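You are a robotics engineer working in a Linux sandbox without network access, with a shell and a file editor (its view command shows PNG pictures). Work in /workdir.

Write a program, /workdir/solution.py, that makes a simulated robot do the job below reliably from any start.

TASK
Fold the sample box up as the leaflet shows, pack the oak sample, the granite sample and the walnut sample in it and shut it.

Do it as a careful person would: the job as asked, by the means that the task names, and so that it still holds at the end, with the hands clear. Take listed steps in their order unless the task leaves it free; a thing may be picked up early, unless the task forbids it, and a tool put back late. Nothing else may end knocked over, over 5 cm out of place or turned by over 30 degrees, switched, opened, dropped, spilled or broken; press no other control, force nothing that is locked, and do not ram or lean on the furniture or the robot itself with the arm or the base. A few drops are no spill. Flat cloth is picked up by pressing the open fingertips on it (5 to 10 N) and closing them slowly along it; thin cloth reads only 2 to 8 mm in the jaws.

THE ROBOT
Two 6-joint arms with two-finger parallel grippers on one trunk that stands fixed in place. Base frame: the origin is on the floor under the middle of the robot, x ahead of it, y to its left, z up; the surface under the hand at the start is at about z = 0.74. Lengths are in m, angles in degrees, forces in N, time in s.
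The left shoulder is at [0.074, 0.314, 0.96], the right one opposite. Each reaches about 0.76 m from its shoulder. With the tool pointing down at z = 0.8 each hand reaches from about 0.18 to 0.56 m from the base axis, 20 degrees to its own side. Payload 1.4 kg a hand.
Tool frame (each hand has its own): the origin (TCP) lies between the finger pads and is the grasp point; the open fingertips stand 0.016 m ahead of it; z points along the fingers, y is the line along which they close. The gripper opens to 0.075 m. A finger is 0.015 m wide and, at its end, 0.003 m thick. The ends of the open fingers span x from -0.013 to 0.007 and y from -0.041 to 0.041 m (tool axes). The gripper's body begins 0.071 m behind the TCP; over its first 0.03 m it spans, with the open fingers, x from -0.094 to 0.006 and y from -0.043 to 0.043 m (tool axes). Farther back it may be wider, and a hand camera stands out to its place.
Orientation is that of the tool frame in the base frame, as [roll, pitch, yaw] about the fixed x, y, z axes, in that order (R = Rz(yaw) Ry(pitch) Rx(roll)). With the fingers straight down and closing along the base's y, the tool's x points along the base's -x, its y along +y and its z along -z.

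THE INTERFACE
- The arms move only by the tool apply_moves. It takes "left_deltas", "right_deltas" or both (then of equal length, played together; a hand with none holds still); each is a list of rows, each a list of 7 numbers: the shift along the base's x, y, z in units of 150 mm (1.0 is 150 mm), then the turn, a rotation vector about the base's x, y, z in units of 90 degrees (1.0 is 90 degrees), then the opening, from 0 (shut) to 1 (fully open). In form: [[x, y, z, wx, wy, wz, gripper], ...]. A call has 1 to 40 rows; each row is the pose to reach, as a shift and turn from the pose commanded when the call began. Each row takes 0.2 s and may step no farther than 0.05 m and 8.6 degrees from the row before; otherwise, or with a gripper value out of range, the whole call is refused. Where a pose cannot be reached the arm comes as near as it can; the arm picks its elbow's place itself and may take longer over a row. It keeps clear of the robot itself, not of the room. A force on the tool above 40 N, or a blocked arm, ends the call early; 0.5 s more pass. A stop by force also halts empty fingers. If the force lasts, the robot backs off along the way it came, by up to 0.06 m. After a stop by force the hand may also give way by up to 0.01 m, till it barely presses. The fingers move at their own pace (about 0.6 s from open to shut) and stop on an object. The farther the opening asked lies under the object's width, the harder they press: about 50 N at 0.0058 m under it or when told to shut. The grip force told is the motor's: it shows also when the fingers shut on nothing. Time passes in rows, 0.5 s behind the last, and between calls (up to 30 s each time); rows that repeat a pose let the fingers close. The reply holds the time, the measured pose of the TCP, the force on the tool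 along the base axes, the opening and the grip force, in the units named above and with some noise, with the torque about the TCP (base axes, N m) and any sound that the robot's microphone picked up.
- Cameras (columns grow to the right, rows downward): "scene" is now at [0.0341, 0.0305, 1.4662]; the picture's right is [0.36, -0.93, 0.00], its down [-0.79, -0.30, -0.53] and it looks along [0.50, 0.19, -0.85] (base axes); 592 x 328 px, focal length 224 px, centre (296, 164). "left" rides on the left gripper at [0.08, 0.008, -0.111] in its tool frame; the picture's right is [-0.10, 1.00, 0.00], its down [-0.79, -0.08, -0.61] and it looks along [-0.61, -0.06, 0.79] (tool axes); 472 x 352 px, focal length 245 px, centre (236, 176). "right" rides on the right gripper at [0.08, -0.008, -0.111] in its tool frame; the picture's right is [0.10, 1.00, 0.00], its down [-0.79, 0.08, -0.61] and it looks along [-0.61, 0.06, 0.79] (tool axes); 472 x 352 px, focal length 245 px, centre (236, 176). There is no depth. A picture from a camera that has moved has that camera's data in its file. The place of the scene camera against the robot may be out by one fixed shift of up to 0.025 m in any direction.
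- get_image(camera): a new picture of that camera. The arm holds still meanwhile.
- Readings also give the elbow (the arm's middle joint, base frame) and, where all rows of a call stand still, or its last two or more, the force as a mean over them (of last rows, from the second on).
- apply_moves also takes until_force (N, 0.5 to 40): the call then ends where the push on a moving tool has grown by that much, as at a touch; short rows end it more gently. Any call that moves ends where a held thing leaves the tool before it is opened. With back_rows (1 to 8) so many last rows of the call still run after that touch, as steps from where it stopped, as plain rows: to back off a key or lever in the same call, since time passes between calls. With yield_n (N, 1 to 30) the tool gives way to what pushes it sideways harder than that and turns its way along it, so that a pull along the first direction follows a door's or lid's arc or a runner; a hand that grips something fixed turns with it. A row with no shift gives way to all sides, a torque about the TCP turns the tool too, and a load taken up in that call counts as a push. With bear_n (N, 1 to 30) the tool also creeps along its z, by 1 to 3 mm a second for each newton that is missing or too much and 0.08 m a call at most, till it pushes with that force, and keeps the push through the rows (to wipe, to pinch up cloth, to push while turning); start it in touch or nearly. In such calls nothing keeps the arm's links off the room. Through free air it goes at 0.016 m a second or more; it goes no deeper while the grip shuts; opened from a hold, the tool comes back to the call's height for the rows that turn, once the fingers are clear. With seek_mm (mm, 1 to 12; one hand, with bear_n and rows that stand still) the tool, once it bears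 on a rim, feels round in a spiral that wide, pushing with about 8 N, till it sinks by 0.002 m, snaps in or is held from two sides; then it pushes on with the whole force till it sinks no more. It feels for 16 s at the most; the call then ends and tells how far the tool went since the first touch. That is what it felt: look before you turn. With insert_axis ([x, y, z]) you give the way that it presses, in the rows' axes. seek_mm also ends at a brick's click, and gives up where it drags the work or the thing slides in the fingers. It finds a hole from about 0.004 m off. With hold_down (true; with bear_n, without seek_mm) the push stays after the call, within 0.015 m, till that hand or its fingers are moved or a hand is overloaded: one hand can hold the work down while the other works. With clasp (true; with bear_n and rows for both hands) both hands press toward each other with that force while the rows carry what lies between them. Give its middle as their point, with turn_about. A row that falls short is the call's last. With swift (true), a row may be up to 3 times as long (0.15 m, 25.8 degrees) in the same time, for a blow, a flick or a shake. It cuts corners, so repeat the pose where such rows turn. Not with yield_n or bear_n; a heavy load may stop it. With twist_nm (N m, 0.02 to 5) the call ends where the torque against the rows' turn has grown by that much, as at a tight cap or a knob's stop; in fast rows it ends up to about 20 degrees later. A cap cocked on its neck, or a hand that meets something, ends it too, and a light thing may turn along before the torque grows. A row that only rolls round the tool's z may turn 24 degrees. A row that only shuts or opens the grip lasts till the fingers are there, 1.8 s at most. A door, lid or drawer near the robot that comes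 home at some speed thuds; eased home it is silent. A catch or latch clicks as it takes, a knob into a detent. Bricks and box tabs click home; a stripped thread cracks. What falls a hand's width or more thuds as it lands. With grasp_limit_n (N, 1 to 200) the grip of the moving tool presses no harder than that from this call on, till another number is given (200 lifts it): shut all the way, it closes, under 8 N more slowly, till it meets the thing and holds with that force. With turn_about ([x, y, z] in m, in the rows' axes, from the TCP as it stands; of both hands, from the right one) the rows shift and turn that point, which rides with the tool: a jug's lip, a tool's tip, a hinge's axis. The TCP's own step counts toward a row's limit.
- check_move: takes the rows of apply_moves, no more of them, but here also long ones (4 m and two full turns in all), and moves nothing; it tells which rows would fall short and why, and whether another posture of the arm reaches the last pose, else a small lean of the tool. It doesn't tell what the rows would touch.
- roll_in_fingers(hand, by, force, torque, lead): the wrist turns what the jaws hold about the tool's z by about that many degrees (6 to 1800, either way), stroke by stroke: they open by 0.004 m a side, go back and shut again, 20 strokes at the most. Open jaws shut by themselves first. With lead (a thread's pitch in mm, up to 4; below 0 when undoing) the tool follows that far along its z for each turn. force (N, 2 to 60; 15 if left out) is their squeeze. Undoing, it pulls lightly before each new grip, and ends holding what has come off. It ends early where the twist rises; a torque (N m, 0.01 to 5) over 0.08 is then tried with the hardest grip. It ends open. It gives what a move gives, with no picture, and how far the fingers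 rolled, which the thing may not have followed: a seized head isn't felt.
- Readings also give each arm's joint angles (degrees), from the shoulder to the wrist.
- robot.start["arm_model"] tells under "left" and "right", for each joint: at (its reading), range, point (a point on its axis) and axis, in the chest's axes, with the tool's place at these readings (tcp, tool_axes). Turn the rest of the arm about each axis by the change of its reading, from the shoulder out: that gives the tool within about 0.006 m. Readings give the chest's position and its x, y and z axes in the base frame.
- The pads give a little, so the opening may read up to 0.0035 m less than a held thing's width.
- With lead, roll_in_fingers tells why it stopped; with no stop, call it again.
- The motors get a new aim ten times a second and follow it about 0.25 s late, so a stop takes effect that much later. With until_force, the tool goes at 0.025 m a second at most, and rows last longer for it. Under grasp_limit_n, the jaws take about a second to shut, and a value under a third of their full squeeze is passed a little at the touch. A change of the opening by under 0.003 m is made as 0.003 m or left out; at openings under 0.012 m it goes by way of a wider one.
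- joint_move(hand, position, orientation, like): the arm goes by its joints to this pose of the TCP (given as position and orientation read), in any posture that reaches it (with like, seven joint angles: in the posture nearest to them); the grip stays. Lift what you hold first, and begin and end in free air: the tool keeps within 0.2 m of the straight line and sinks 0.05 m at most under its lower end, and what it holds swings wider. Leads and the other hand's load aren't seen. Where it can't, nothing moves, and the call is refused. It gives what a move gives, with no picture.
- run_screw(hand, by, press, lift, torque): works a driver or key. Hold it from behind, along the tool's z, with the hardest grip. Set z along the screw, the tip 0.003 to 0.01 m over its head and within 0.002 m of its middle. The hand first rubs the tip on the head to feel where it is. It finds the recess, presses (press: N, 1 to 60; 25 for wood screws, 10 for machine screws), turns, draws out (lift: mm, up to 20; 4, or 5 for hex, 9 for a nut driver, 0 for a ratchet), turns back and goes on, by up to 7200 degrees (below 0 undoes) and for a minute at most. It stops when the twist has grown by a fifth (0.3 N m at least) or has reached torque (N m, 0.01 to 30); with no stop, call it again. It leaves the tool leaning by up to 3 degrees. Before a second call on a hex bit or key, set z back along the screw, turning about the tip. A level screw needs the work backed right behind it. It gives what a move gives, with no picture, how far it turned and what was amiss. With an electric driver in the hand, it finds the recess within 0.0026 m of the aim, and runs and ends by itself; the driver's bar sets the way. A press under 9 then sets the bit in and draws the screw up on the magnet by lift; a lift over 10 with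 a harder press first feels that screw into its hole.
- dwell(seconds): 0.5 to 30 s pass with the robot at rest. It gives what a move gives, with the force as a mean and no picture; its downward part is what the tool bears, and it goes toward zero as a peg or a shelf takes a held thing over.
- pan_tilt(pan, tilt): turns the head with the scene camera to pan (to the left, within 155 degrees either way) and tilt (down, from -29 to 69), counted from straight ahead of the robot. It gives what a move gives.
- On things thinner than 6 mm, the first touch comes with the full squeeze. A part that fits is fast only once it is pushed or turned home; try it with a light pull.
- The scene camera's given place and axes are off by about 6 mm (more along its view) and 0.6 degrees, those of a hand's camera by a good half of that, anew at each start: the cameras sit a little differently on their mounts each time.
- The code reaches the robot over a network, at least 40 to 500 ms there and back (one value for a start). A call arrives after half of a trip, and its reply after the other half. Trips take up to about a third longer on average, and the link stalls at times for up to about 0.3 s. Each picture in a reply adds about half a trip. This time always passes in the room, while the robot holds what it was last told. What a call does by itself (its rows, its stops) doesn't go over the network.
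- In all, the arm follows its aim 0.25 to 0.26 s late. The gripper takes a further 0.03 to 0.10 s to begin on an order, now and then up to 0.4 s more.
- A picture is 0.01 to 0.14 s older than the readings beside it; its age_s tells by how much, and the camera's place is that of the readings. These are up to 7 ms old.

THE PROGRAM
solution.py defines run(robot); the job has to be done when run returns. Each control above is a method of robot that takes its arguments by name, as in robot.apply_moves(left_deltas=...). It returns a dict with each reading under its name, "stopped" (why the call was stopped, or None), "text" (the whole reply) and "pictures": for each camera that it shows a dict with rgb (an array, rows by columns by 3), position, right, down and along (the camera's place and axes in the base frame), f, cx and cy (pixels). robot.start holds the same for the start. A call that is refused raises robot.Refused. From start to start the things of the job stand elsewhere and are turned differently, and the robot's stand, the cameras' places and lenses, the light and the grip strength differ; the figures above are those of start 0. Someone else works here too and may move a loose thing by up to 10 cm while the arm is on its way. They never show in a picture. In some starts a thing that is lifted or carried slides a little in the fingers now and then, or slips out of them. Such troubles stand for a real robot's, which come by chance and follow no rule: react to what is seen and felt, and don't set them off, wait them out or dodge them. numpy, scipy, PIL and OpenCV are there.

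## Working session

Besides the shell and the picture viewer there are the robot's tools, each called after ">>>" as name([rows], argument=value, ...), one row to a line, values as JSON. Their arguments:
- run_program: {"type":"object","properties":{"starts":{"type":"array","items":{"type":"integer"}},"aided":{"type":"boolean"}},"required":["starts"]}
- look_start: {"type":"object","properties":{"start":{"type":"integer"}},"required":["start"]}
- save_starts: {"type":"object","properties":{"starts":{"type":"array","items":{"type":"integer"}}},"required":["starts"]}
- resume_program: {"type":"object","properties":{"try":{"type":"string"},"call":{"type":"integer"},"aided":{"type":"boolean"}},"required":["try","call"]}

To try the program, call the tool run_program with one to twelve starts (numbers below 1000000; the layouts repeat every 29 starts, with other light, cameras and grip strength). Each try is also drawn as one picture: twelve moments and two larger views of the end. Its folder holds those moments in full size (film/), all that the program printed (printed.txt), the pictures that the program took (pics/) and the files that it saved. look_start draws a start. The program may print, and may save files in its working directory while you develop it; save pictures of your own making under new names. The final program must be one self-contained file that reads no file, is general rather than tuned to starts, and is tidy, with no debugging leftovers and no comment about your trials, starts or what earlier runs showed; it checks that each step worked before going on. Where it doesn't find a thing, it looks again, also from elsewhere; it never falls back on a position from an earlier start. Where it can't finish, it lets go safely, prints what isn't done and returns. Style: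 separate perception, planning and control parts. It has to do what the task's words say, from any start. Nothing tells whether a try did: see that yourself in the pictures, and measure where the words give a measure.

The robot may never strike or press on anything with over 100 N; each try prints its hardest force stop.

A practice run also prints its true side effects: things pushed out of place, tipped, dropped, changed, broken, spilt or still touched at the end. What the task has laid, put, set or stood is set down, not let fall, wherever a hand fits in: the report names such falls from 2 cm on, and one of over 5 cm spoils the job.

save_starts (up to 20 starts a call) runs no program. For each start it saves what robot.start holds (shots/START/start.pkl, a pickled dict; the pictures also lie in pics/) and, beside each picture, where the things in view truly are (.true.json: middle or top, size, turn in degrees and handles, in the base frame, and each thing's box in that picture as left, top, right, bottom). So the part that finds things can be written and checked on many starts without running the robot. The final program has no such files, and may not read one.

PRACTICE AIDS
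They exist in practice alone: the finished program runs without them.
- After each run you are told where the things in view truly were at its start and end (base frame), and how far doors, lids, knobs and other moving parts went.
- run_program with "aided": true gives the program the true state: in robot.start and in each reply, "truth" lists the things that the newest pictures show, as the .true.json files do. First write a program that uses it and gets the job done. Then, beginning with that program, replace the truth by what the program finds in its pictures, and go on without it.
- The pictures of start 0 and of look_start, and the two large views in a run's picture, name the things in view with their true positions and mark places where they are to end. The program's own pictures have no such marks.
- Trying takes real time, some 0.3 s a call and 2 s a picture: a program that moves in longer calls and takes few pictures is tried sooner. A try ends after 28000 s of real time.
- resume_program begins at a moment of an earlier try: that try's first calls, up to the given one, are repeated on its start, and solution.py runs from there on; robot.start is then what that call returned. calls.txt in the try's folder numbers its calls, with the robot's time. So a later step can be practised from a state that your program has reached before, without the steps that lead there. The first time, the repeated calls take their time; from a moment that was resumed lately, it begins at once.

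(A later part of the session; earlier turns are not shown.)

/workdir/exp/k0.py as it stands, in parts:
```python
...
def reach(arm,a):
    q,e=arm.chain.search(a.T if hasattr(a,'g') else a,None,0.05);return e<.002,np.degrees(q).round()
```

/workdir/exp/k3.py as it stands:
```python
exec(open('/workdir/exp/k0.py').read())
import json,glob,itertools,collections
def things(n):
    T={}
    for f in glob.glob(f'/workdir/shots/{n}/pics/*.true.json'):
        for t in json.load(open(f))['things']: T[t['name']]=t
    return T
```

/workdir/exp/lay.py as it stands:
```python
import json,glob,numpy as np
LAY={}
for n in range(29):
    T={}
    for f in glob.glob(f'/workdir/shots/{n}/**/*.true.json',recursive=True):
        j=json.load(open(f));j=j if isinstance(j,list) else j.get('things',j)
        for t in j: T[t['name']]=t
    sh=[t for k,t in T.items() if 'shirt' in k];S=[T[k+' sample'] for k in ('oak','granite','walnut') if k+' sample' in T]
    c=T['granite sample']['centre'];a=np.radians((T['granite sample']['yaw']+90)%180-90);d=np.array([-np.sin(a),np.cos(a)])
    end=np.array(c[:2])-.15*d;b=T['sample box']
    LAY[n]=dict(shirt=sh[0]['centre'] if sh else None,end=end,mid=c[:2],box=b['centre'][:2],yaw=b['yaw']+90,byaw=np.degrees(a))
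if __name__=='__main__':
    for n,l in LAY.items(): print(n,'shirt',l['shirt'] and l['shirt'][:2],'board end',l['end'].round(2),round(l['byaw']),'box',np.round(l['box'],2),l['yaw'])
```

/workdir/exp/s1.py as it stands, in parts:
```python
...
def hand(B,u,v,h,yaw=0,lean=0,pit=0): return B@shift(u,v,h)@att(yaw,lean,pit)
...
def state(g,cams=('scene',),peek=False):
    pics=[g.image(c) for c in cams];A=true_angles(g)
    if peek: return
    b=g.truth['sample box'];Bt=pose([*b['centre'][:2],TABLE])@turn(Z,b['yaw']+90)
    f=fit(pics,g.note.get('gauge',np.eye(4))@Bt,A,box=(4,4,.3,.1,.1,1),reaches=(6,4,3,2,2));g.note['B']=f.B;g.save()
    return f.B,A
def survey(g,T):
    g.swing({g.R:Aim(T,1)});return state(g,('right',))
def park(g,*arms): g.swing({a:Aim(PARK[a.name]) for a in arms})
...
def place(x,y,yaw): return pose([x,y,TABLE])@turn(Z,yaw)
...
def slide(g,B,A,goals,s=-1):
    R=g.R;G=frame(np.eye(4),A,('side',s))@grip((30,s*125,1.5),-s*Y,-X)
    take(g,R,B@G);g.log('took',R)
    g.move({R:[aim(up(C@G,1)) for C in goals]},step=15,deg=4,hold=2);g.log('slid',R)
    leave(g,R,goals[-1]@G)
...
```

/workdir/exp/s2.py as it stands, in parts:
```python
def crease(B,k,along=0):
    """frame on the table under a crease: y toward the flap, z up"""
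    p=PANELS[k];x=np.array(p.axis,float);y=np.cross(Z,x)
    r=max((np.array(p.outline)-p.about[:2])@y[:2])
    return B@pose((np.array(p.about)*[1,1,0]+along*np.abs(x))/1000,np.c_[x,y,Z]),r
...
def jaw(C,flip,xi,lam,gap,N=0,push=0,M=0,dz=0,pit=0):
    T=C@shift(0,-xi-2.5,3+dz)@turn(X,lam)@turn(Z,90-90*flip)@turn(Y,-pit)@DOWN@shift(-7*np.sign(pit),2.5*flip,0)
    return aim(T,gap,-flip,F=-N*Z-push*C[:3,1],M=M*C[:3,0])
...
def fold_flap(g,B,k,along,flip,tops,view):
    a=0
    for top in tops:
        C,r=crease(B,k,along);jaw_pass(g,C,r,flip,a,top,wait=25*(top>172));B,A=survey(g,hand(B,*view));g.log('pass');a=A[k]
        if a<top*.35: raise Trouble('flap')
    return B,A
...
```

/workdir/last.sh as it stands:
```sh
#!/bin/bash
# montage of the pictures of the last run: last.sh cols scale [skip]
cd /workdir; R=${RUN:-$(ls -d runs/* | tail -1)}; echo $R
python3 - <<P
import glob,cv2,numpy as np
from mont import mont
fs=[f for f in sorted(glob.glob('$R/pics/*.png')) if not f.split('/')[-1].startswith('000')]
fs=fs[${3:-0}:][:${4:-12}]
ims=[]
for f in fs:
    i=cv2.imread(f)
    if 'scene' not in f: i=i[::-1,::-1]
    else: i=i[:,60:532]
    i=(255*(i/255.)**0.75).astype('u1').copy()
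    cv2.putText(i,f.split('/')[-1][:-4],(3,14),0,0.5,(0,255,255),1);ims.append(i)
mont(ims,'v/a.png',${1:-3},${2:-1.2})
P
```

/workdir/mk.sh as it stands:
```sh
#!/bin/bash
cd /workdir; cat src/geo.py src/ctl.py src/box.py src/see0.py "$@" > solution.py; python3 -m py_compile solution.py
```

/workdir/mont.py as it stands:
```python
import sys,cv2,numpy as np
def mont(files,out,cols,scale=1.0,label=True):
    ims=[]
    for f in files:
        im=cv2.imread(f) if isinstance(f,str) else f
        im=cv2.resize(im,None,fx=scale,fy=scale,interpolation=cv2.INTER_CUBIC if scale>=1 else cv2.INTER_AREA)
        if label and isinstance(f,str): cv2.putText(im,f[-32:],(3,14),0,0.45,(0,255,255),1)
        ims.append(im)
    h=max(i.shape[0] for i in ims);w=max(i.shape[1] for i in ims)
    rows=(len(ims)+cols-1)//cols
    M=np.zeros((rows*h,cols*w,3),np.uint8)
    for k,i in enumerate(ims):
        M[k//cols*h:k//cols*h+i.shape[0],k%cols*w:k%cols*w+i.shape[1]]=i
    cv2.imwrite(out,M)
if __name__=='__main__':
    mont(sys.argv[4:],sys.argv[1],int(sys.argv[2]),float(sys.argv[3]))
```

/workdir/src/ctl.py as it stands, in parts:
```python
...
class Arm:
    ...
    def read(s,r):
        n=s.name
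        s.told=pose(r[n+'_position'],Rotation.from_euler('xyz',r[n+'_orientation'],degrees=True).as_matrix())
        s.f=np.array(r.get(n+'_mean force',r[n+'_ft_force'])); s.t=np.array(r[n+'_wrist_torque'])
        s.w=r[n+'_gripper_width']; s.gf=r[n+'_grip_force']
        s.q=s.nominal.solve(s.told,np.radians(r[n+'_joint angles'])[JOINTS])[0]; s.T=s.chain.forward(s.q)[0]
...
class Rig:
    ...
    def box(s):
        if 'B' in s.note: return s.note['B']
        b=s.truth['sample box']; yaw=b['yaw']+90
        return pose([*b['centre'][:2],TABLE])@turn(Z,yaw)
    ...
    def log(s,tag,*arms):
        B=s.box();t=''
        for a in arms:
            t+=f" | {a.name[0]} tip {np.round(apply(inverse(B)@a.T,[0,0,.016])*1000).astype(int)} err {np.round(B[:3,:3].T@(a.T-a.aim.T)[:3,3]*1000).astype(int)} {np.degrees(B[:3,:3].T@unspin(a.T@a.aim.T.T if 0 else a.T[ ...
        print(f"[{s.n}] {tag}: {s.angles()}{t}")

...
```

>>> resume_program(try="063_start2", call=311, aided=true)

```text
start 2: the program ran to its end; ended at 892 s after 102 calls; force stops 0; side effects: none; picture: runs/064_start2/film.png
truly, at the start (base frame, m): sample box middle [0.454, -0.297, 0.741], turned -126.0 degrees; oak sample middle [0.657, 0.135, 0.758], turned -178.0 degrees; sample box inside top [0.456, -0.298, 0.743], turned -126.0 degrees; granite sample middle [0.661, 0.029, 0.758], turned -178.0 degrees; walnut sample middle [0.665, -0.077, 0.758], turned -178.0 degrees; orange work t-shirt middle [0.437, 0.073, 0.751], its own corners (two of the hem, then the upper outer ends) [[0.392, 0.23, 0.749], [0.484, 0.23, 0.75], [0.537, 0.128, 0.75], [0.336, 0.128, 0.75]], the middle of its top edge [0.437, 0.256, 0.742], 28% lying open; sample box inner wall middle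 [0.328, -0.204, 0.741], turned to -0.0 degrees (shut 90.0, open 0.0); sample box wall top middle [0.35, -0.22, 0.741], turned to -0.0 degrees (shut 90.0, open 0.0); sample box front wall middle [0.373, -0.236, 0.741], turned to -0.0 degrees (shut 90.0, open 0.0); sample box right front ear middle [0.297, -0.337, 0.741], turned to -0.0 degrees (shut 90.0, open 0.0); sample box left front ear middle [0.447, -0.134, 0.741], turned to -0.0 degrees (shut 90.0, open 0.0); sample box right side middle [0.379, -0.398, 0.741], turned to 0.0 degrees (shut 90.0, open 0.0); sample box left side middle [0.529, -0.195, 0.741], turned to 0.0 degrees (shut 90.0, open 0.0); sample box back wall middle [0.536, -0.357, 0.741], turned to -0.0 degrees (shut 90.0, open 0.0); sample box right back ear middle [0.461, -0.458, 0.741], turned to 0.0 degrees (shut 90.0, open 0.0); sample box left back ear middle [0.61, -0.255, 0.741], turned to 0.0 degrees (shut 90.0, open 0.0)
truly, at the end (base frame, m): sample box middle [0.341, -0.204, 0.741], turned 1.0 degrees; oak sample middle [0.277, -0.212, 0.752], turned -178.0 degrees; sample box inside top [0.341, -0.202, 0.743], turned 1.0 degrees; granite sample middle [0.334, -0.222, 0.752], turned 178.0 degrees; sample box wall top middle [0.343, -0.278, 0.79], turned to 93.2 degrees (shut 90.0, open 0.0); sample box front wall middle [0.343, -0.281, 0.766], turned to 89.4 degrees (shut 90.0, open 0.0); sample box inner wall middle [0.343, -0.274, 0.766], turned to 86.0 degrees (shut 90.0, open 0.0); sample box lid flap middle [0.342, -0.269, 0.769], turned to 86.5 degrees (shut 90.0, open 0.0); sample box lid middle [0.341, -0.197, 0.79], turned to 93.1 degrees (shut 90.0, open 0.0); sample box left lid wing middle [0.245, -0.202, 0.771], turned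 to 92.0 degrees (shut 90.0, open 0.0); sample box left side middle [0.24, -0.206, 0.766], turned to 90.2 degrees (shut 90.0, open 0.0); orange work t-shirt middle [0.437, 0.072, 0.751], its own corners (two of the hem, then the upper outer ends) [[0.392, 0.23, 0.749], [0.483, 0.23, 0.75], [0.537, 0.128, 0.75], [0.336, 0.128, 0.75]], the middle of its top edge [0.437, 0.256, 0.742], 28% lying open; sample box right side middle [0.443, -0.202, 0.766], turned to 89.7 degrees (shut 90.0, open 0.0); sample box left back ear middle [0.266, -0.132, 0.766], turned to 89.4 degrees (shut 90.0, open 0.0); sample box back wall middle [0.339, -0.127, 0.766], turned to 87.4 degrees (shut 90.0, open 0.0)
truly, parts that move: sample box inner wall turns from 90 (shut) to 0 (open) degrees: -0 at the start, -0 to 86 on the way, 86 at the end; sample box wall top turns from 90 (shut) to 0 (open) degrees: -0 at the start, -0 to 93.3 on the way, 93.2 at the end; sample box front wall turns from 90 (shut) to 0 (open) degrees: -0 at the start, -0 to 89.4 on the way, 89.4 at the end; sample box right front ear turns from 90 (shut) to 0 (open) degrees: -0 at the start, -0 to 89.6 on the way, 89.6 at the end; sample box left front ear turns from 90 (shut) to 0 (open) degrees: -0 at the start, -0 to 89.6 on the way, 89.6 at the end; sample box right side turns from 90 (shut) to 0 (open) degrees: 0 at the start, 0 to 91.1 on the way, 89.7 at the end; sample box left side turns from 90 (shut) to 0 (open) degrees: 0 at the start, 0 to 91.5 on the way, 90.2 at the end; sample box back wall turns from 90 (shut) to 0 (open) degrees: -0 at the start, -0.2 to 90.5 on the way, 87.4 at the end
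-8 -3] w51
left (180, 25, 0, 0)
[352] over: box [0.34, -0.206, 0.741] 91.0 t0 RFE=90 | l tip [ 8 -2 73] err [-2 -2 -4] [0 0 0] F [0 0 0] w51
[355] set: box [0.34, -0.206, 0.741] 91.0 t0  | l tip [11  3 11] err [ 2  3 -1] [0 0 0] F [1 1 4] w50
[360] granite: box [0.34, -0.206, 0.741] 91.0 t0 
right (30, 45, 10, 0)
[367] down: box [0.34, -0.206, 0.741] 91.0 t0  | r tip [ 116 -336   24] err [1 0 3] [0 0 0] F [-1  0  2] w75
[369] shut: box [0.34, -0.206, 0.741] 91.0 t0  | r tip [ 117 -339   26] err [ 2 -3  5] [-1  0  0] F [-1  0  2] w51
[371] up: box [0.34, -0.206, 0.741] 91.0 t0  | r tip [ 105 -311   75] err [-2  1 -6] [0 0 0] F [ 3 -7 -1] w50
right (0, 35, 0, 12)
[376] over: box [0.34, -0.206, 0.741] 91.0 t0  | r tip [ 12 -56  78] err [ 0  1 -2] [0 0 0] F [-1  2  1] w50
[379] set: box [0.34, -0.206, 0.741] 91.0 t0  | r tip [ 13 -57  16] err [1 0 2] [0 0 0] F [-1  0  8] w50
[384] walnut: box [0.341, -0.206, 0.741] 91.0 t0 RS=90
[386] stop: box [0.341, -0.206, 0.741] 91.0 t0  | r tip [-82   0  41] err [ 0  0 -1] [0 0 0] F [-1  0  1] w0
[388] under: box [0.341, -0.206, 0.741] 91.0 t0  | l tip [223  -2  85] err [-5 -2  5] [ 0 -1  2] F [3 2 3] w0
[390] push: box [0.341, -0.206, 0.741] 91.0 t0 BW=90 RBE=90 L=62 | l tip [-15  -3  98] err [-4 -2  3] [-2 -1  1] F [7 4 2] w0
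[393] ready: box [0.341, -0.206, 0.741] 91.0 t0 LBE=90 | r tip [-109   -1   54] err [ 0 -1 -2] [0 0 0] F [-1  0  0] w0
[395] tuck: box [0.341, -0.206, 0.741] 91.0 t0 L=63 LF=74 | r tip [-82   1  56] err [4 1 0] [ 0 -1  0] F [-4 -2 -2] w0 | l tip [-14  -2  95] err [-4 -2  1] [-2 -2  1] F [5 3 4] w0
[397] tuck: box [0.341, -0.206, 0.741] 91.0 t0 L=62 LF=92 | r tip [-71   1  55] err [ 3  1 -1] [ 0 -1  0] F [-6 -1 -4] w0 | l tip [-14  -2  96] err [-3 -1  1] [-2 -2  1] F [7 2 6] w0
[399] tuck: box [0.341, -0.206, 0.741] 91.0 t0 LF=111 | r tip [-58   1  54] err [ 7  0 -2] [ 0 -1  0] F [-6 -3 -4] w0 | l tip [-14  -2  96] err [-3 -2  1] [-2 -2  1] F [6 2 5] w0
[403] in: box [0.341, -0.205, 0.741] 91.0 t0 BW=86 L=83 LF=104 | r tip [-61   0  53] err [ 4  0 -3] [0 0 0] F [-6 -3 -5] w0 | l tip [-14  -2  68] err [ 6 -2 -2] [ 0 -4  2] F [ 9  3 10] w0
[406] away: box [0.341, -0.204, 0.741] 91.0 t0 BW=88 L=95 LF=85 | l tip [-12   1  47] err [  9   1 -22] [ 0 -6  2] F [2 0 4] w0
[408] home: box [0.341, -0.204, 0.741] 91.0 t0 BW=90 L=92 LF=88 | l tip [-13   3  43] err [  9   3 -11] [ 0 -5  2] F [ 1  0 14] w0
[410] free: box [0.341, -0.204, 0.741] 91.0 t0 BW=87 LF=86
[413] later: box [0.341, -0.204, 0.741] 91.0 t0
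```

```bash
cd /workdir; ls runs/064_start2/pics | tail -16 | tr '\n' ' '; n=$(ls runs/064_start2/pics/*.png | grep -v 000_ | wc -l); ./last.sh 3 1.0 $((n-12)) 12
```

```text
465_right.json 465_right.png 467_scene.json 467_scene.png 468_right.json 468_right.png 470_scene.json 470_scene.png 471_right.json 471_right.png 473_scene.json 473_scene.png 475_scene.json 475_scene.png 478_scene.json 478_scene.png runs/064_start2
```

View /workdir/v/a.png

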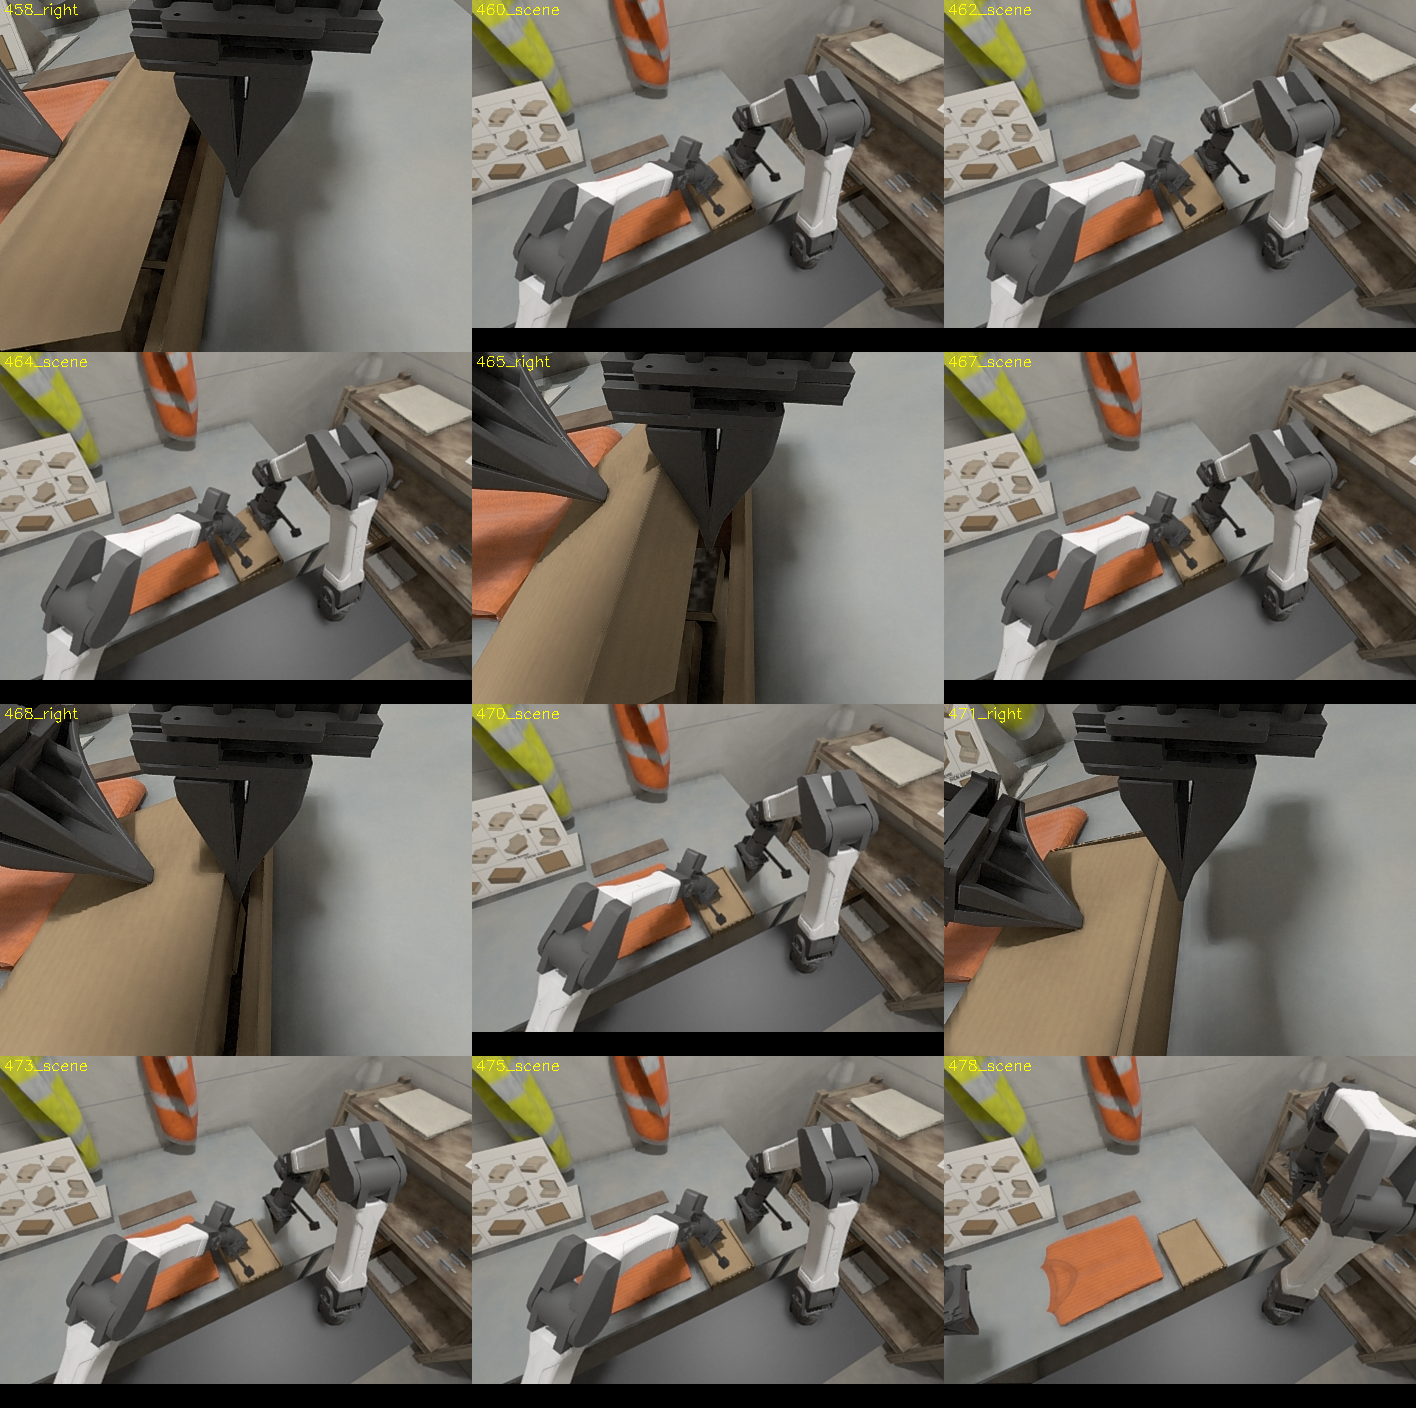

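```bash
cd /workdir; ls v/ | head -50; grep -l leaflet runs/*/solution.py | head; ls runs | head -12
```

```text
a.png
armfit.py
avg.png
b.png
c.png
fits.pkl
flatfit.py
ik1.py
m.py
p.py
rect.py
refine.py
stiff.py
t.py
tips.py
tips2.py
runs/003_start11/solution.py
003_start11
004_start11
005_start11
006_start11
007_start4
008_start4
009_start4
010_start4
011_start4
012_start4
013_start4
014_start4
```

```bash
cd /workdir; ls runs/003_start11/pics/*.png runs/004_start11/pics/*.png; RUN=runs/003_start11 ./last.sh 3 1.0 0 9
```

```text
runs/003_start11/pics/000_left.png
runs/003_start11/pics/000_right.png
runs/003_start11/pics/000_scene.png
runs/003_start11/pics/003_scene.png
runs/003_start11/pics/005_left.png
runs/003_start11/pics/007_left.png
runs/003_start11/pics/010_left.png
runs/003_start11/pics/012_left.png
runs/003_start11/pics/014_left.png
runs/003_start11/pics/017_left.png
runs/003_start11/pics/019_left.png
runs/003_start11/pics/022_right.png
runs/003_start11/pics/025_right.png
runs/003_start11/pics/027_right.png
runs/003_start11/pics/029_right.png
runs/003_start11/pics/032_scene.png
runs/004_start11/pics/000_left.png
runs/004_start11/pics/000_right.png
runs/004_start11/pics/000_scene.png
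runs/004_start11/pics/003_left.png
runs/004_start11/pics/005_left.png
runs/004_start11/pics/008_left.png
runs/004_start11/pics/010_left.png
runs/004_start11/pics/013_left.png
runs/004_start11/pics/015_left.png
runs/004_start11/pics/017_left.png
runs/004_start11/pics/020_left.png
runs/004_start11/pics/022_left.png
runs/004_start11/pics/024_left.png
runs/004_start11/pics/027_left.png
runs/004_start11/pics/029_left.png
runs/003_start11
```

View /workdir/v/a.png

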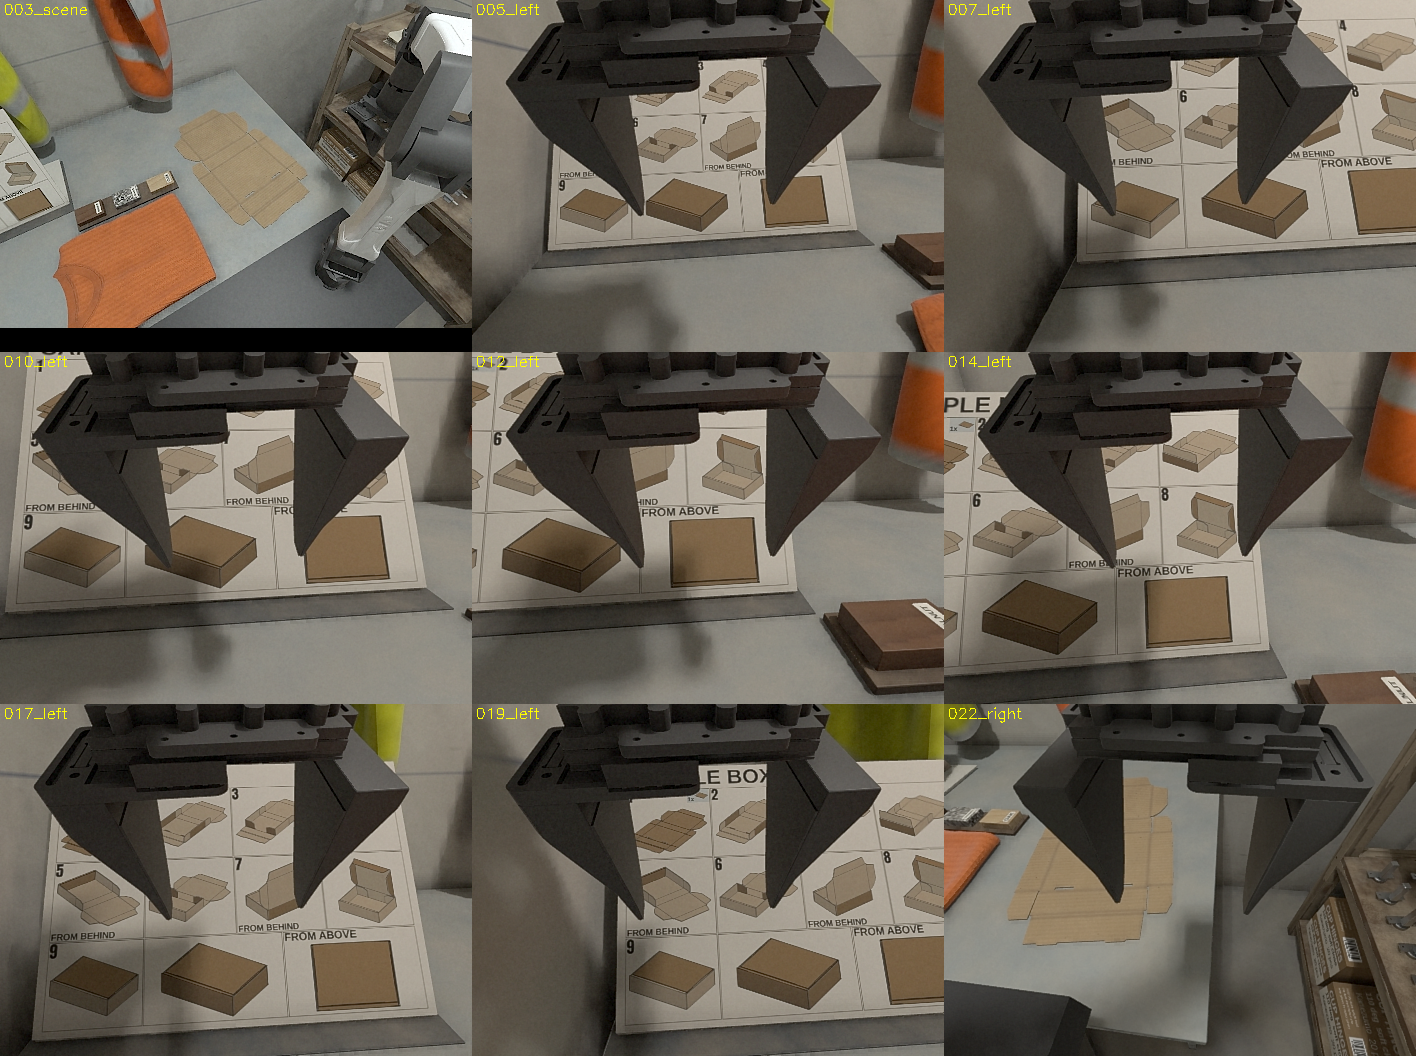

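```bash
cd /workdir; for r in 047 049 052 053 058; do echo "== $r"; awk '/^def run\(robot\)/{buf=""} {buf=buf"\n"$0} END{print buf}' runs/${r}_start2/solution.py | head -30; done; cat runs/047_start2/printed.txt | cut -c1-200; cat runs/049_start2/printed.txt | cut -c1-200;  cat runs/053_start2/printed.txt | cut -c1-200; python3 exp/lay.py
```

```text
== 047

def run(robot):
    g=Rig(robot);L,R=g.L,g.R
    B,A=state(g)
    slide(g,B,A,[place(.38,-.42,20),place(.355,-.42,90)])
    B,A=survey(g,hand(g.box(),-60,0,150,-90,0,10));park(g,R);B,A=state(g);g.log('turned')
    hold(g,L,leaning(L,apply(B,[.25,0,.004]),30),10);g.log('hold',L)
    A['front ear',-1]=-22;A['front ear',1]=-30
    for s in (1,-1):
        fold_ear(g,B,A,('front ear',s),160);B,A=survey(g,hand(B,-60,0,150,-90,0,10));g.log('ear done')
    roll_front(g,B);B,A=survey(g,hand(B,-60,0,150,-90,0,10));g.log('rolled')
== 049

def run(robot):
    g=Rig(robot);L,R=g.L,g.R;B=g.box()
    roll_front(g,B);B,A=survey(g,hand(B,-60,0,150,-90,0,10));g.log('rolled')
== 052

def run(robot):
    g=Rig(robot);L,R=g.L,g.R;B=g.box()
    T=hand(B,-72,0,54,-30,0,0)
    g.swing({R:aim(up(T,30),0)})
    for F in (8,16,28):
        g.move({R:[aim(T,0,F=-F*Z)]},hold=3);state(g,peek=1);g.log('press',R)
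    g.move({R:[aim(T,0),aim(up(T,40),0)]})
    B,A=survey(g,hand(B,-20,0,110,-90,30,10));g.log('rolled')
    g.wait(30);state(g,peek=1);g.log('later')
== 053

def run(robot):
    g=Rig(robot);L,R=g.L,g.R
    B,A=survey(g,hand(g.box(),-60,0,150,-90,0,10));print({k:round(v) for k,v in A.items()})
    for s in (1,-1):
        fold_ear(g,B,A,('back ear',s),160);B,A=survey(g,hand(B,-60,0,150,-90,0,10));g.log('ear done')
    park(g,R);let_go(g,L);state(g)
== 058

def run(robot):
    g=Rig(robot);L,R=g.L,g.R;B=g.box()
    k=('wing',-1);flip=-1;a=0
    for top in (60,115,168):
        C,r=crease(B,k,205);jaw_pass(g,C,r,flip,a,top);B,A=survey(g,hand(B,130,0,170,-90,0,10));g.log('pass');a=A[k]
        if a<top*.35: break
[118] took: box [0.405, -0.277, 0.741] -2.0 t0 RFE=-22 RS=88 LS=91 RBE=-22 LBE=-30 | r tip [  29 -101   24] err [-1  1 -1] [0 0 0] F [-1  0  2] w2
[119] slid: box [0.346, -0.421, 0.742] 89.0 t0 RFE=-22 RS=88 LS=91 RBE=-22 LBE=-30 | r tip [  49 -113   24] err [-3  0 -2] [0 1 0] F [ 5 -1 -2] w2
[125] turned: box [0.346, -0.421, 0.742] 90.0 t0 RFE=-22 LFE=-30 RS=88 LS=91 RBE=-22 LBE=-30
[127] hold: box [0.346, -0.421, 0.742] 90.0 t0 LFE=-30 LS=91 RBE=-22 LBE=-30 | l tip [254   6  -1] err [ 4  6 -5] [ 1 -1  0] F [ 2  1 11] w0
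[130] ear 0: box [0.346, -0.421, 0.742] 90.0 t0 LFE=-30 LS=91 LBE=-30 | r tip [-110  141   26] err [ 0  1 -1] [0 0 0] F [0 0 2] w5
[132] over: box [0.347, -0.421, 0.742] 90.0 t0 LFE=165 LS=85 LBE=-30 | r tip [-31  95  28] err [10  1  1] [ 0 -2  0] F [-3 -1 -1] w17
[135] ear done: box [0.347, -0.421, 0.742] 90.0 t0 LFE=90 RS=88 LS=85
[138] ear 0: box [0.347, -0.421, 0.742] 90.0 t0 RFE=-21 RS=88 LBE=-30 | r tip [-114 -133   23] err [ 0  3 -3] [0 0 0] F [5 8 0] w4
[140] over: box [0.346, -0.421, 0.742] 90.0 t0 RFE=164 RS=84 RBE=-22 | r tip [-32 -95  27] err [8 1 0] [ 0 -2  0] F [1 5 1] w17
[143] ear done: box [0.346, -0.421, 0.742] 90.0 t0 RFE=89 LFE=90 RS=83 LS=85
[145] edge: box [0.346, -0.421, 0.742] 90.0 t0 RFE=89 LFE=90 LBE=-30 | r tip [-205   -2  -28] err [ 5  3 -5] [ 0 -1  0] F [-6  2 -2] w60
[147] lifted: box [0.346, -0.421, 0.744] 90.0 t2 IW=10 WT=12 FW=42 RFE=89 LFE=90 BW=2 LBE=-30 | r tip [-164   -2   62] err [-11   2  -5] [0 2 0] F [-8 -1  0] w60
[149] roll: box [0.346, -0.421, 0.741] 90.0 t0 IW=12 WT=69 FW=92 RFE=107 LFE=107 RS=84 LS=84 | r tip [-71  -1  52] err [-3 -1  2] [-1  0  0] F [-7 -2  4] w57
[151] roll: box [0.346, -0.421, 0.741] 90.0 t0 IW=23 WT=75 FW=91 RFE=106 LFE=105 RS=89 LS=88 | r tip [-65  -1  48] err [-3 -1 19] [-1  0 -1] F [-3  1 19] w40
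[153] roll: box [0.346, -0.421, 0.741] 90.0 t0 IW=60 WT=98 FW=89 RFE=90 LFE=90 RS=91 LS=92 | r tip [-69  -3  29] err [-2 -3 11] [-1  0 -1] F [ 0  4 14] w18
[155] squeezed: box [0.346, -0.421, 0.741] 90.0 t0 IW=71 WT=90 FW=89 RFE=90 LFE=90 RS=89 LS=92 | r tip [-72  -2  29] err [ 1 -1 15] [ 0 -1 -1] F [ 2  3 17] w16
[159] rolled: box [0.345, -0.422, 0.742] 89.0 t0 IW=36 WT=50 RFE=89 RS=89 LS=92 LBE=-30
[145] edge: box [0.346, -0.421, 0.742] 90.0 t0 RFE=89 LFE=90 RBE=-22 | r tip [-205   -1  -28] err [ 5  3 -6] [ 0 -1  0] F [-6  1 -2] w60
[147] roll: box [0.346, -0.421, 0.745] 90.0 t3 IW=6 WT=7 FW=65 RFE=89 LFE=90 LS=85 BW=3 | r tip [-132   -2   77] err [4 3 0] [ 0 -1  0] F [-8 -3  0] w60
[149] roll: box [0.346, -0.421, 0.741] 90.0 t0 IW=12 WT=56 FW=92 RFE=110 LFE=105 RS=85 LS=84 | r tip [-77  -2  57] err [-9  4 -3] [1 2 0] F [-5  0  5] w60
[151] roll: box [0.346, -0.421, 0.741] 90.0 t0 IW=13 WT=66 FW=91 RFE=106 LFE=102 RS=85 LS=84 | r tip [-72  -2  55] err [-9  4 -1] [1 2 0] F [-5 -1  6] w50
[153] roll: box [0.346, -0.421, 0.741] 90.0 t0 IW=16 WT=97 FW=91 RFE=96 LFE=96 RS=92 LS=92 | r tip [-69  -1  43] err [-6 -1  3] [-1  1  0] F [ 0 -1 11] w38
[155] roll: box [0.346, -0.421, 0.741] 90.0 t0 IW=54 WT=98 FW=90 RFE=92 LFE=92 RS=92 LS=92 | r tip [-68   4   5] err [-4  4 -2] [1 1 0] F [3 0 5] w38
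[157] squeezed: box [0.346, -0.422, 0.742] 90.0 t0 IW=110 WT=71 FW=90 RFE=90 LFE=90 RS=90 LS=92 | r tip [-75   3   5] err [-2  3 -3] [0 0 0] F [2 2 2] w8
[161] rolled: box [0.346, -0.422, 0.742] 90.0 t0 IW=108 WT=70 FW=90 RS=90 LS=92 RBE=-22
{'front': 89, 'top': 93, 'inner': 86, 'back': 0, 'lid': 0, 'tuck': 0, ('side', 1): 92, ('front ear', 1): 90, ('back ear', 1): -30, ('wing', 1): 1, ('side', -1): 90, ('front ear', -1): 90, ('back ear',
  says: ["right hand out of reach, approached as far as the arm can: row 16 (row 16: the arm would meet the robot's body; short by 0.005 m and 2.0 degrees)"]
[191] ear 0: box [0.346, -0.423, 0.742] 90.0 t0 IW=86 WT=93 FW=89 RS=90 LS=92 RBE=-22 | r tip [102 132  29] err [-7 -7  1] [-2  3  1] F [-2  1  3] w4
[193] over: box [0.352, -0.423, 0.742] 91.0 t0 IW=86 WT=93 FW=89 RS=90 LS=92 RBE=-22 | r tip [29 89 30] err [-11  -4   3] [-2  4  1] F [ 2 -2 -1] w17
[197] ear done: box [0.352, -0.423, 0.742] 91.0 t0 IW=86 WT=93 FW=89 RS=90 LS=92 LBE=89
[200] ear 0: box [0.352, -0.423, 0.742] 91.0 t0 IW=86 WT=93 FW=89 RS=90 RBE=-21 LBE=89 | r tip [ 114 -138   26] err [ 0 -3 -1] [-1  0  0] F [0 0 1] w4
[202] over: box [0.351, -0.423, 0.742] 90.0 t0 IW=86 WT=93 FW=89 RS=91 RBE=164 LBE=89 | r tip [ 32 -94  29] err [-9  0  2] [0 2 0] F [2 5 1] w18
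[205] ear done: box [0.351, -0.423, 0.742] 90.0 t0 IW=86 WT=93 FW=89 RS=91 LS=92 LBE=89
0 shirt [0.387, 0.223] board end [0.57 0.13] -5 box [ 0.41 -0.08] -7.0
1 shirt [0.437, 0.073] board end [ 0.68 -0.12] 0 box [ 0.47 -0.3 ] -12.0
2 shirt [0.437, 0.073] board end [ 0.67 -0.12] 2 box [ 0.45 -0.3 ] -36.0
3 shirt [0.337, 0.173] board end [ 0.54 -0.03] -2 box [ 0.44 -0.26] -20.0
4 shirt [0.387, 0.173] board end [ 0.59 -0.02] 2 box [ 0.46 -0.2 ] 10.0
5 shirt None board end [ 0.53 -0.17] -1 box [ 0.34 -0.36] 10.0
6 shirt [0.387, 0.173] board end [0.57 0.02] 0 box [ 0.4  -0.19] -25.0
7 shirt None board end [ 0.66 -0.11] 1 box [ 0.42 -0.23] -24.0
8 shirt [0.337, 0.173] board end [0.55 0.02] 3 box [ 0.41 -0.18] -18.0
9 shirt None board end [ 0.63 -0.03] 18 box [ 0.32 -0.21] -7.0
10 shirt [0.337, 0.223] board end [0.56 0.03] -7 box [ 0.4  -0.21] -25.0
11 shirt [0.337, 0.073] board end [ 0.53 -0.11] -2 box [ 0.44 -0.33] 9.0
12 shirt [0.337, 0.173] board end [ 0.55 -0.03] -2 box [ 0.45 -0.27] -19.0
13 shirt [0.337, 0.073] board end [ 0.58 -0.13] 6 box [ 0.4  -0.34] 9.0
14 shirt None board end [ 0.54 -0.12] -10 box [ 0.37 -0.26] -22.0
15 shirt [0.337, 0.123] board end [ 0.59 -0.07] 8 box [ 0.41 -0.22] -8.0
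16 shirt [0.387, 0.073] board end [ 0.57 -0.08] 0 box [ 0.46 -0.27] -19.0
17 shirt [0.437, 0.223] board end [0.62 0.03] -2 box [ 0.45 -0.13] -30.0
18 shirt [0.387, 0.173] board end [0.6  0.01] 6 box [ 0.49 -0.2 ] -35.0
19 shirt None board end [ 0.55 -0.12] -3 box [ 0.31 -0.26] -17.0
20 shirt None board end [ 0.57 -0.04] -1 box [ 0.42 -0.23] -19.0
21 shirt [0.337, 0.073] board end [ 0.53 -0.06] 1 box [ 0.44 -0.37] -23.0
22 shirt [0.337, 0.223] board end [0.54 0.03] -12 box [ 0.4 -0.2] -37.0
23 shirt None board end [ 0.54 -0.07] -1 box [ 0.45 -0.28] 1.0
24 shirt None board end [ 0.58 -0.03] 1 box [ 0.38 -0.15] -29.0
25 shirt None board end [ 0.56 -0.07] -2 box [ 0.43 -0.27] 6.0
26 shirt [0.337, 0.123] board end [ 0.62 -0.07] 10 box [ 0.4  -0.27] -2.0
27 shirt [0.337, 0.173] board end [ 0.59 -0.03] 0 box [ 0.41 -0.26] -11.0
28 shirt None board end [ 0.53 -0.01] 1 box [ 0.45 -0.28] 2.0
```

```bash
cd /workdir; python3 - <<'P'
import cv2,pickle
from mont import mont
ims=[]
for n in range(0,29,1):
    s=pickle.load(open(f'shots/{n}/start.pkl','rb'))
    i=s['pictures']['scene']['rgb'][20:320,100:520,::-1].copy();cv2.putText(i,str(n),(3,24),0,0.9,(0,255,255),2);ims.append(i)
mont(ims,'v/a.png',6,.62)
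P
ls runs | wc -l; ls runs/*/film.pkl | wc -l; ls runs | tr '\n' ' '
```

```text
66
40
003_start11 004_start11 005_start11 006_start11 007_start4 008_start4 009_start4 010_start4 011_start4 012_start4 013_start4 014_start4 015_start4 016_start4 017_start15 018_start15 019_start15 020_start15 021_start15 022_start15 023_start2 024_start4 025_start4 026_start15 026_start26 026_start27 026_start4 027_start2 028_start2 029_start2 030_start2 031_start2 032_start2 033_start2 034_start2 034_start4 035_start2 036_start2 037_start2 038_start2 039_start2 040_start2 041_start2 042_start2 043_start2 044_start2 045_start2 046_start2 047_start2 048_start2 049_start2 050_start2 051_start2 052_start2 053_start2 054_start2 055_start2 056_start2 057_start2 058_start2 059_start2 060_start2 061_start2 062_start2 063_start2 064_start2 
```

View /workdir/v/a.png

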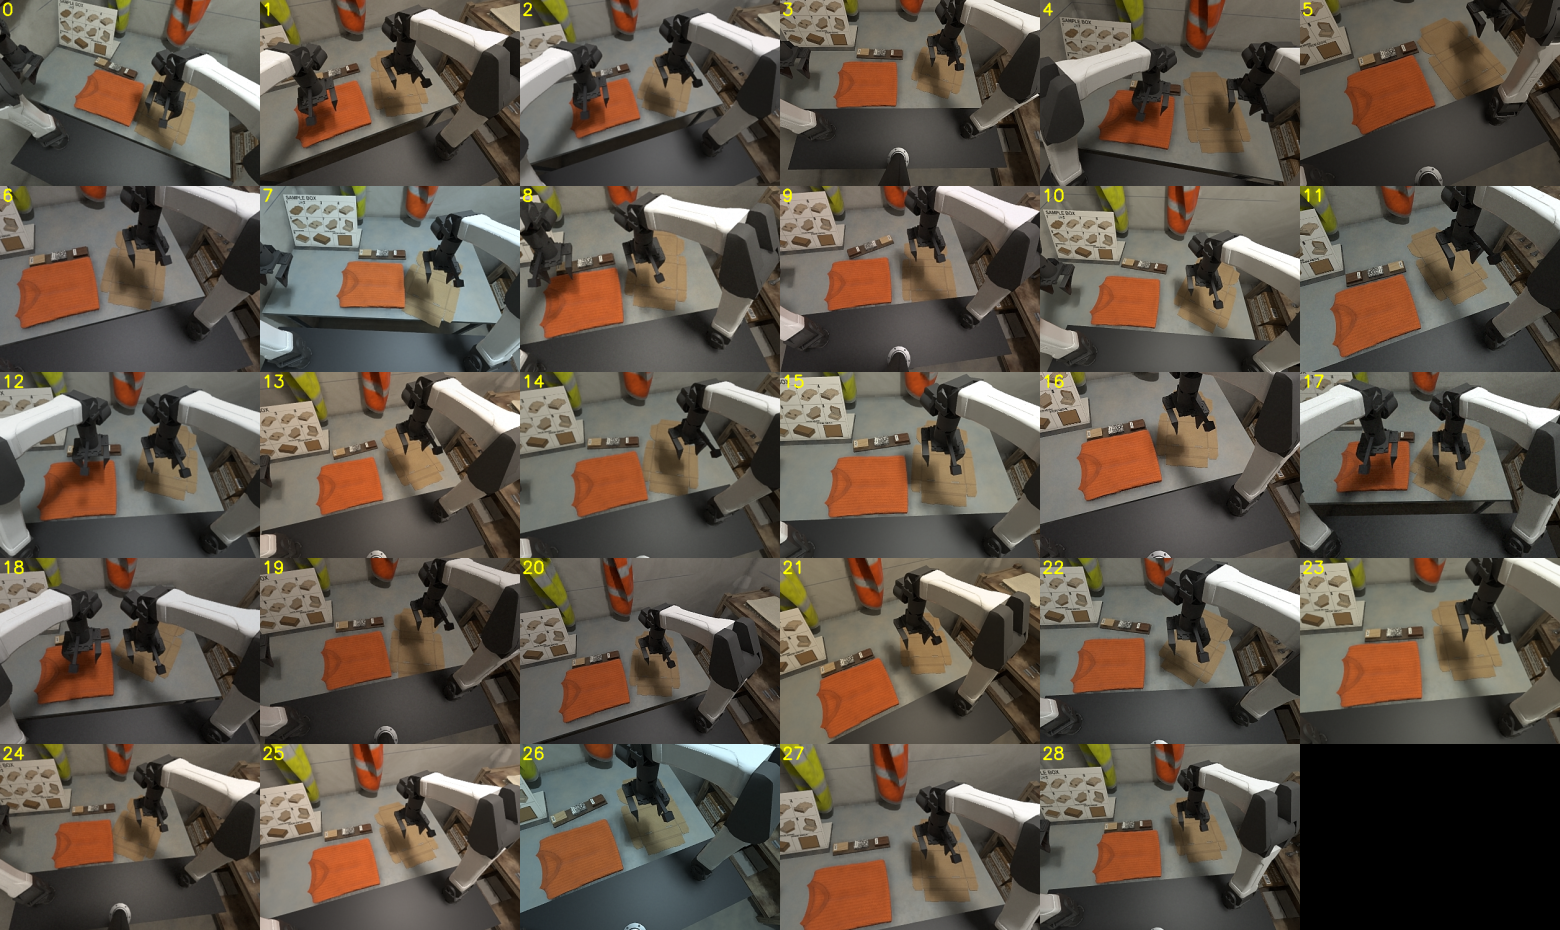

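```bash
cd /workdir; cat > exp/r.py <<'E'
def run(robot):
    g=Rig(robot);L,R=g.L,g.R
    B,A=state(g);g.log('begin')
    B,A=fold_flap(g,B,('side',-1),0,-1,(50,120,161),(-20,-60,150,0,0,10))
    slide(g,B,A,[place(.40,-.42,20),place(.39,-.42,90)])
    B,A=survey(g,hand(g.box(),-60,0,150,-90,0,10));g.log('turned')
    B,A=fold_flap(g,B,('side',1),0,1,(50,120,161),(-60,0,150,-90,0,10))
    park(g,R);state(g)
E
./mk.sh exp/s1.py exp/s2.py exp/s3.py exp/s4.py exp/r.py; ./rs.sh 029_start2 48; python3 - <<'P'
exec(open('/workdir/exp/k3.py').read())
for n in range(29):
    b=things(n)['sample box'];B=place(*b['centre'][:2],b['yaw']+90);C,r=crease(B,('side',-1))
    out=[]
    for flip in (-1,1):
        ok=[reach(R,jaw(C,flip,xi,lam,gap,dz=dz))[0] for xi,lam,gap,dz in ((21,0,75,50),(21,0,75,0),(21,32,50,0),(49,32,75,0),(49,32,10,0),(49,32,75,55))]
        out.append(''.join('.x'[not o] for o in ok))
    print(n,out,end=' | ')
P
```

```text
0 ['......', 'xxxxxx'] | 1 ['......', 'xxxxxx'] | 2 ['......', 'xxxxxx'] | 3 ['......', 'xxxxxx'] | 4 ['......', 'xxxxxx'] | 5 ['......', 'xxxxxx'] | 6 ['......', 'xxxxxx'] | 7 ['......', 'xxxxxx'] | 8 ['......', 'xxxxxx'] | 9 ['......', 'xxxxxx'] | 10 ['......', 'xxxxxx'] | 11 ['......', 'xxxxxx'] | 12 ['......', 'xxxxxx'] | 13 ['......', 'xxxxxx'] | 14 ['......', 'xxxxxx'] | 15 ['......', 'xxxxxx'] | 16 ['......', 'xxxxxx'] | 17 ['....xx', 'xxxx.x'] | 18 ['...xxx', 'xxxxxx'] | 19 ['......', 'xxxxxx'] | 20 ['......', 'xxxxxx'] | 21 ['......', 'xxxxxx'] | 22 ['......', 'xxxx.x'] | 23 ['......', 'xxxxxx'] | 24 ['......', 'xx....'] | 25 ['......', 'xxxxxx'] | 26 ['......', 'xxxxxx'] | 27 ['......', 'xxxxxx'] | 28 ['......', 'xxxxxx'] | 
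```

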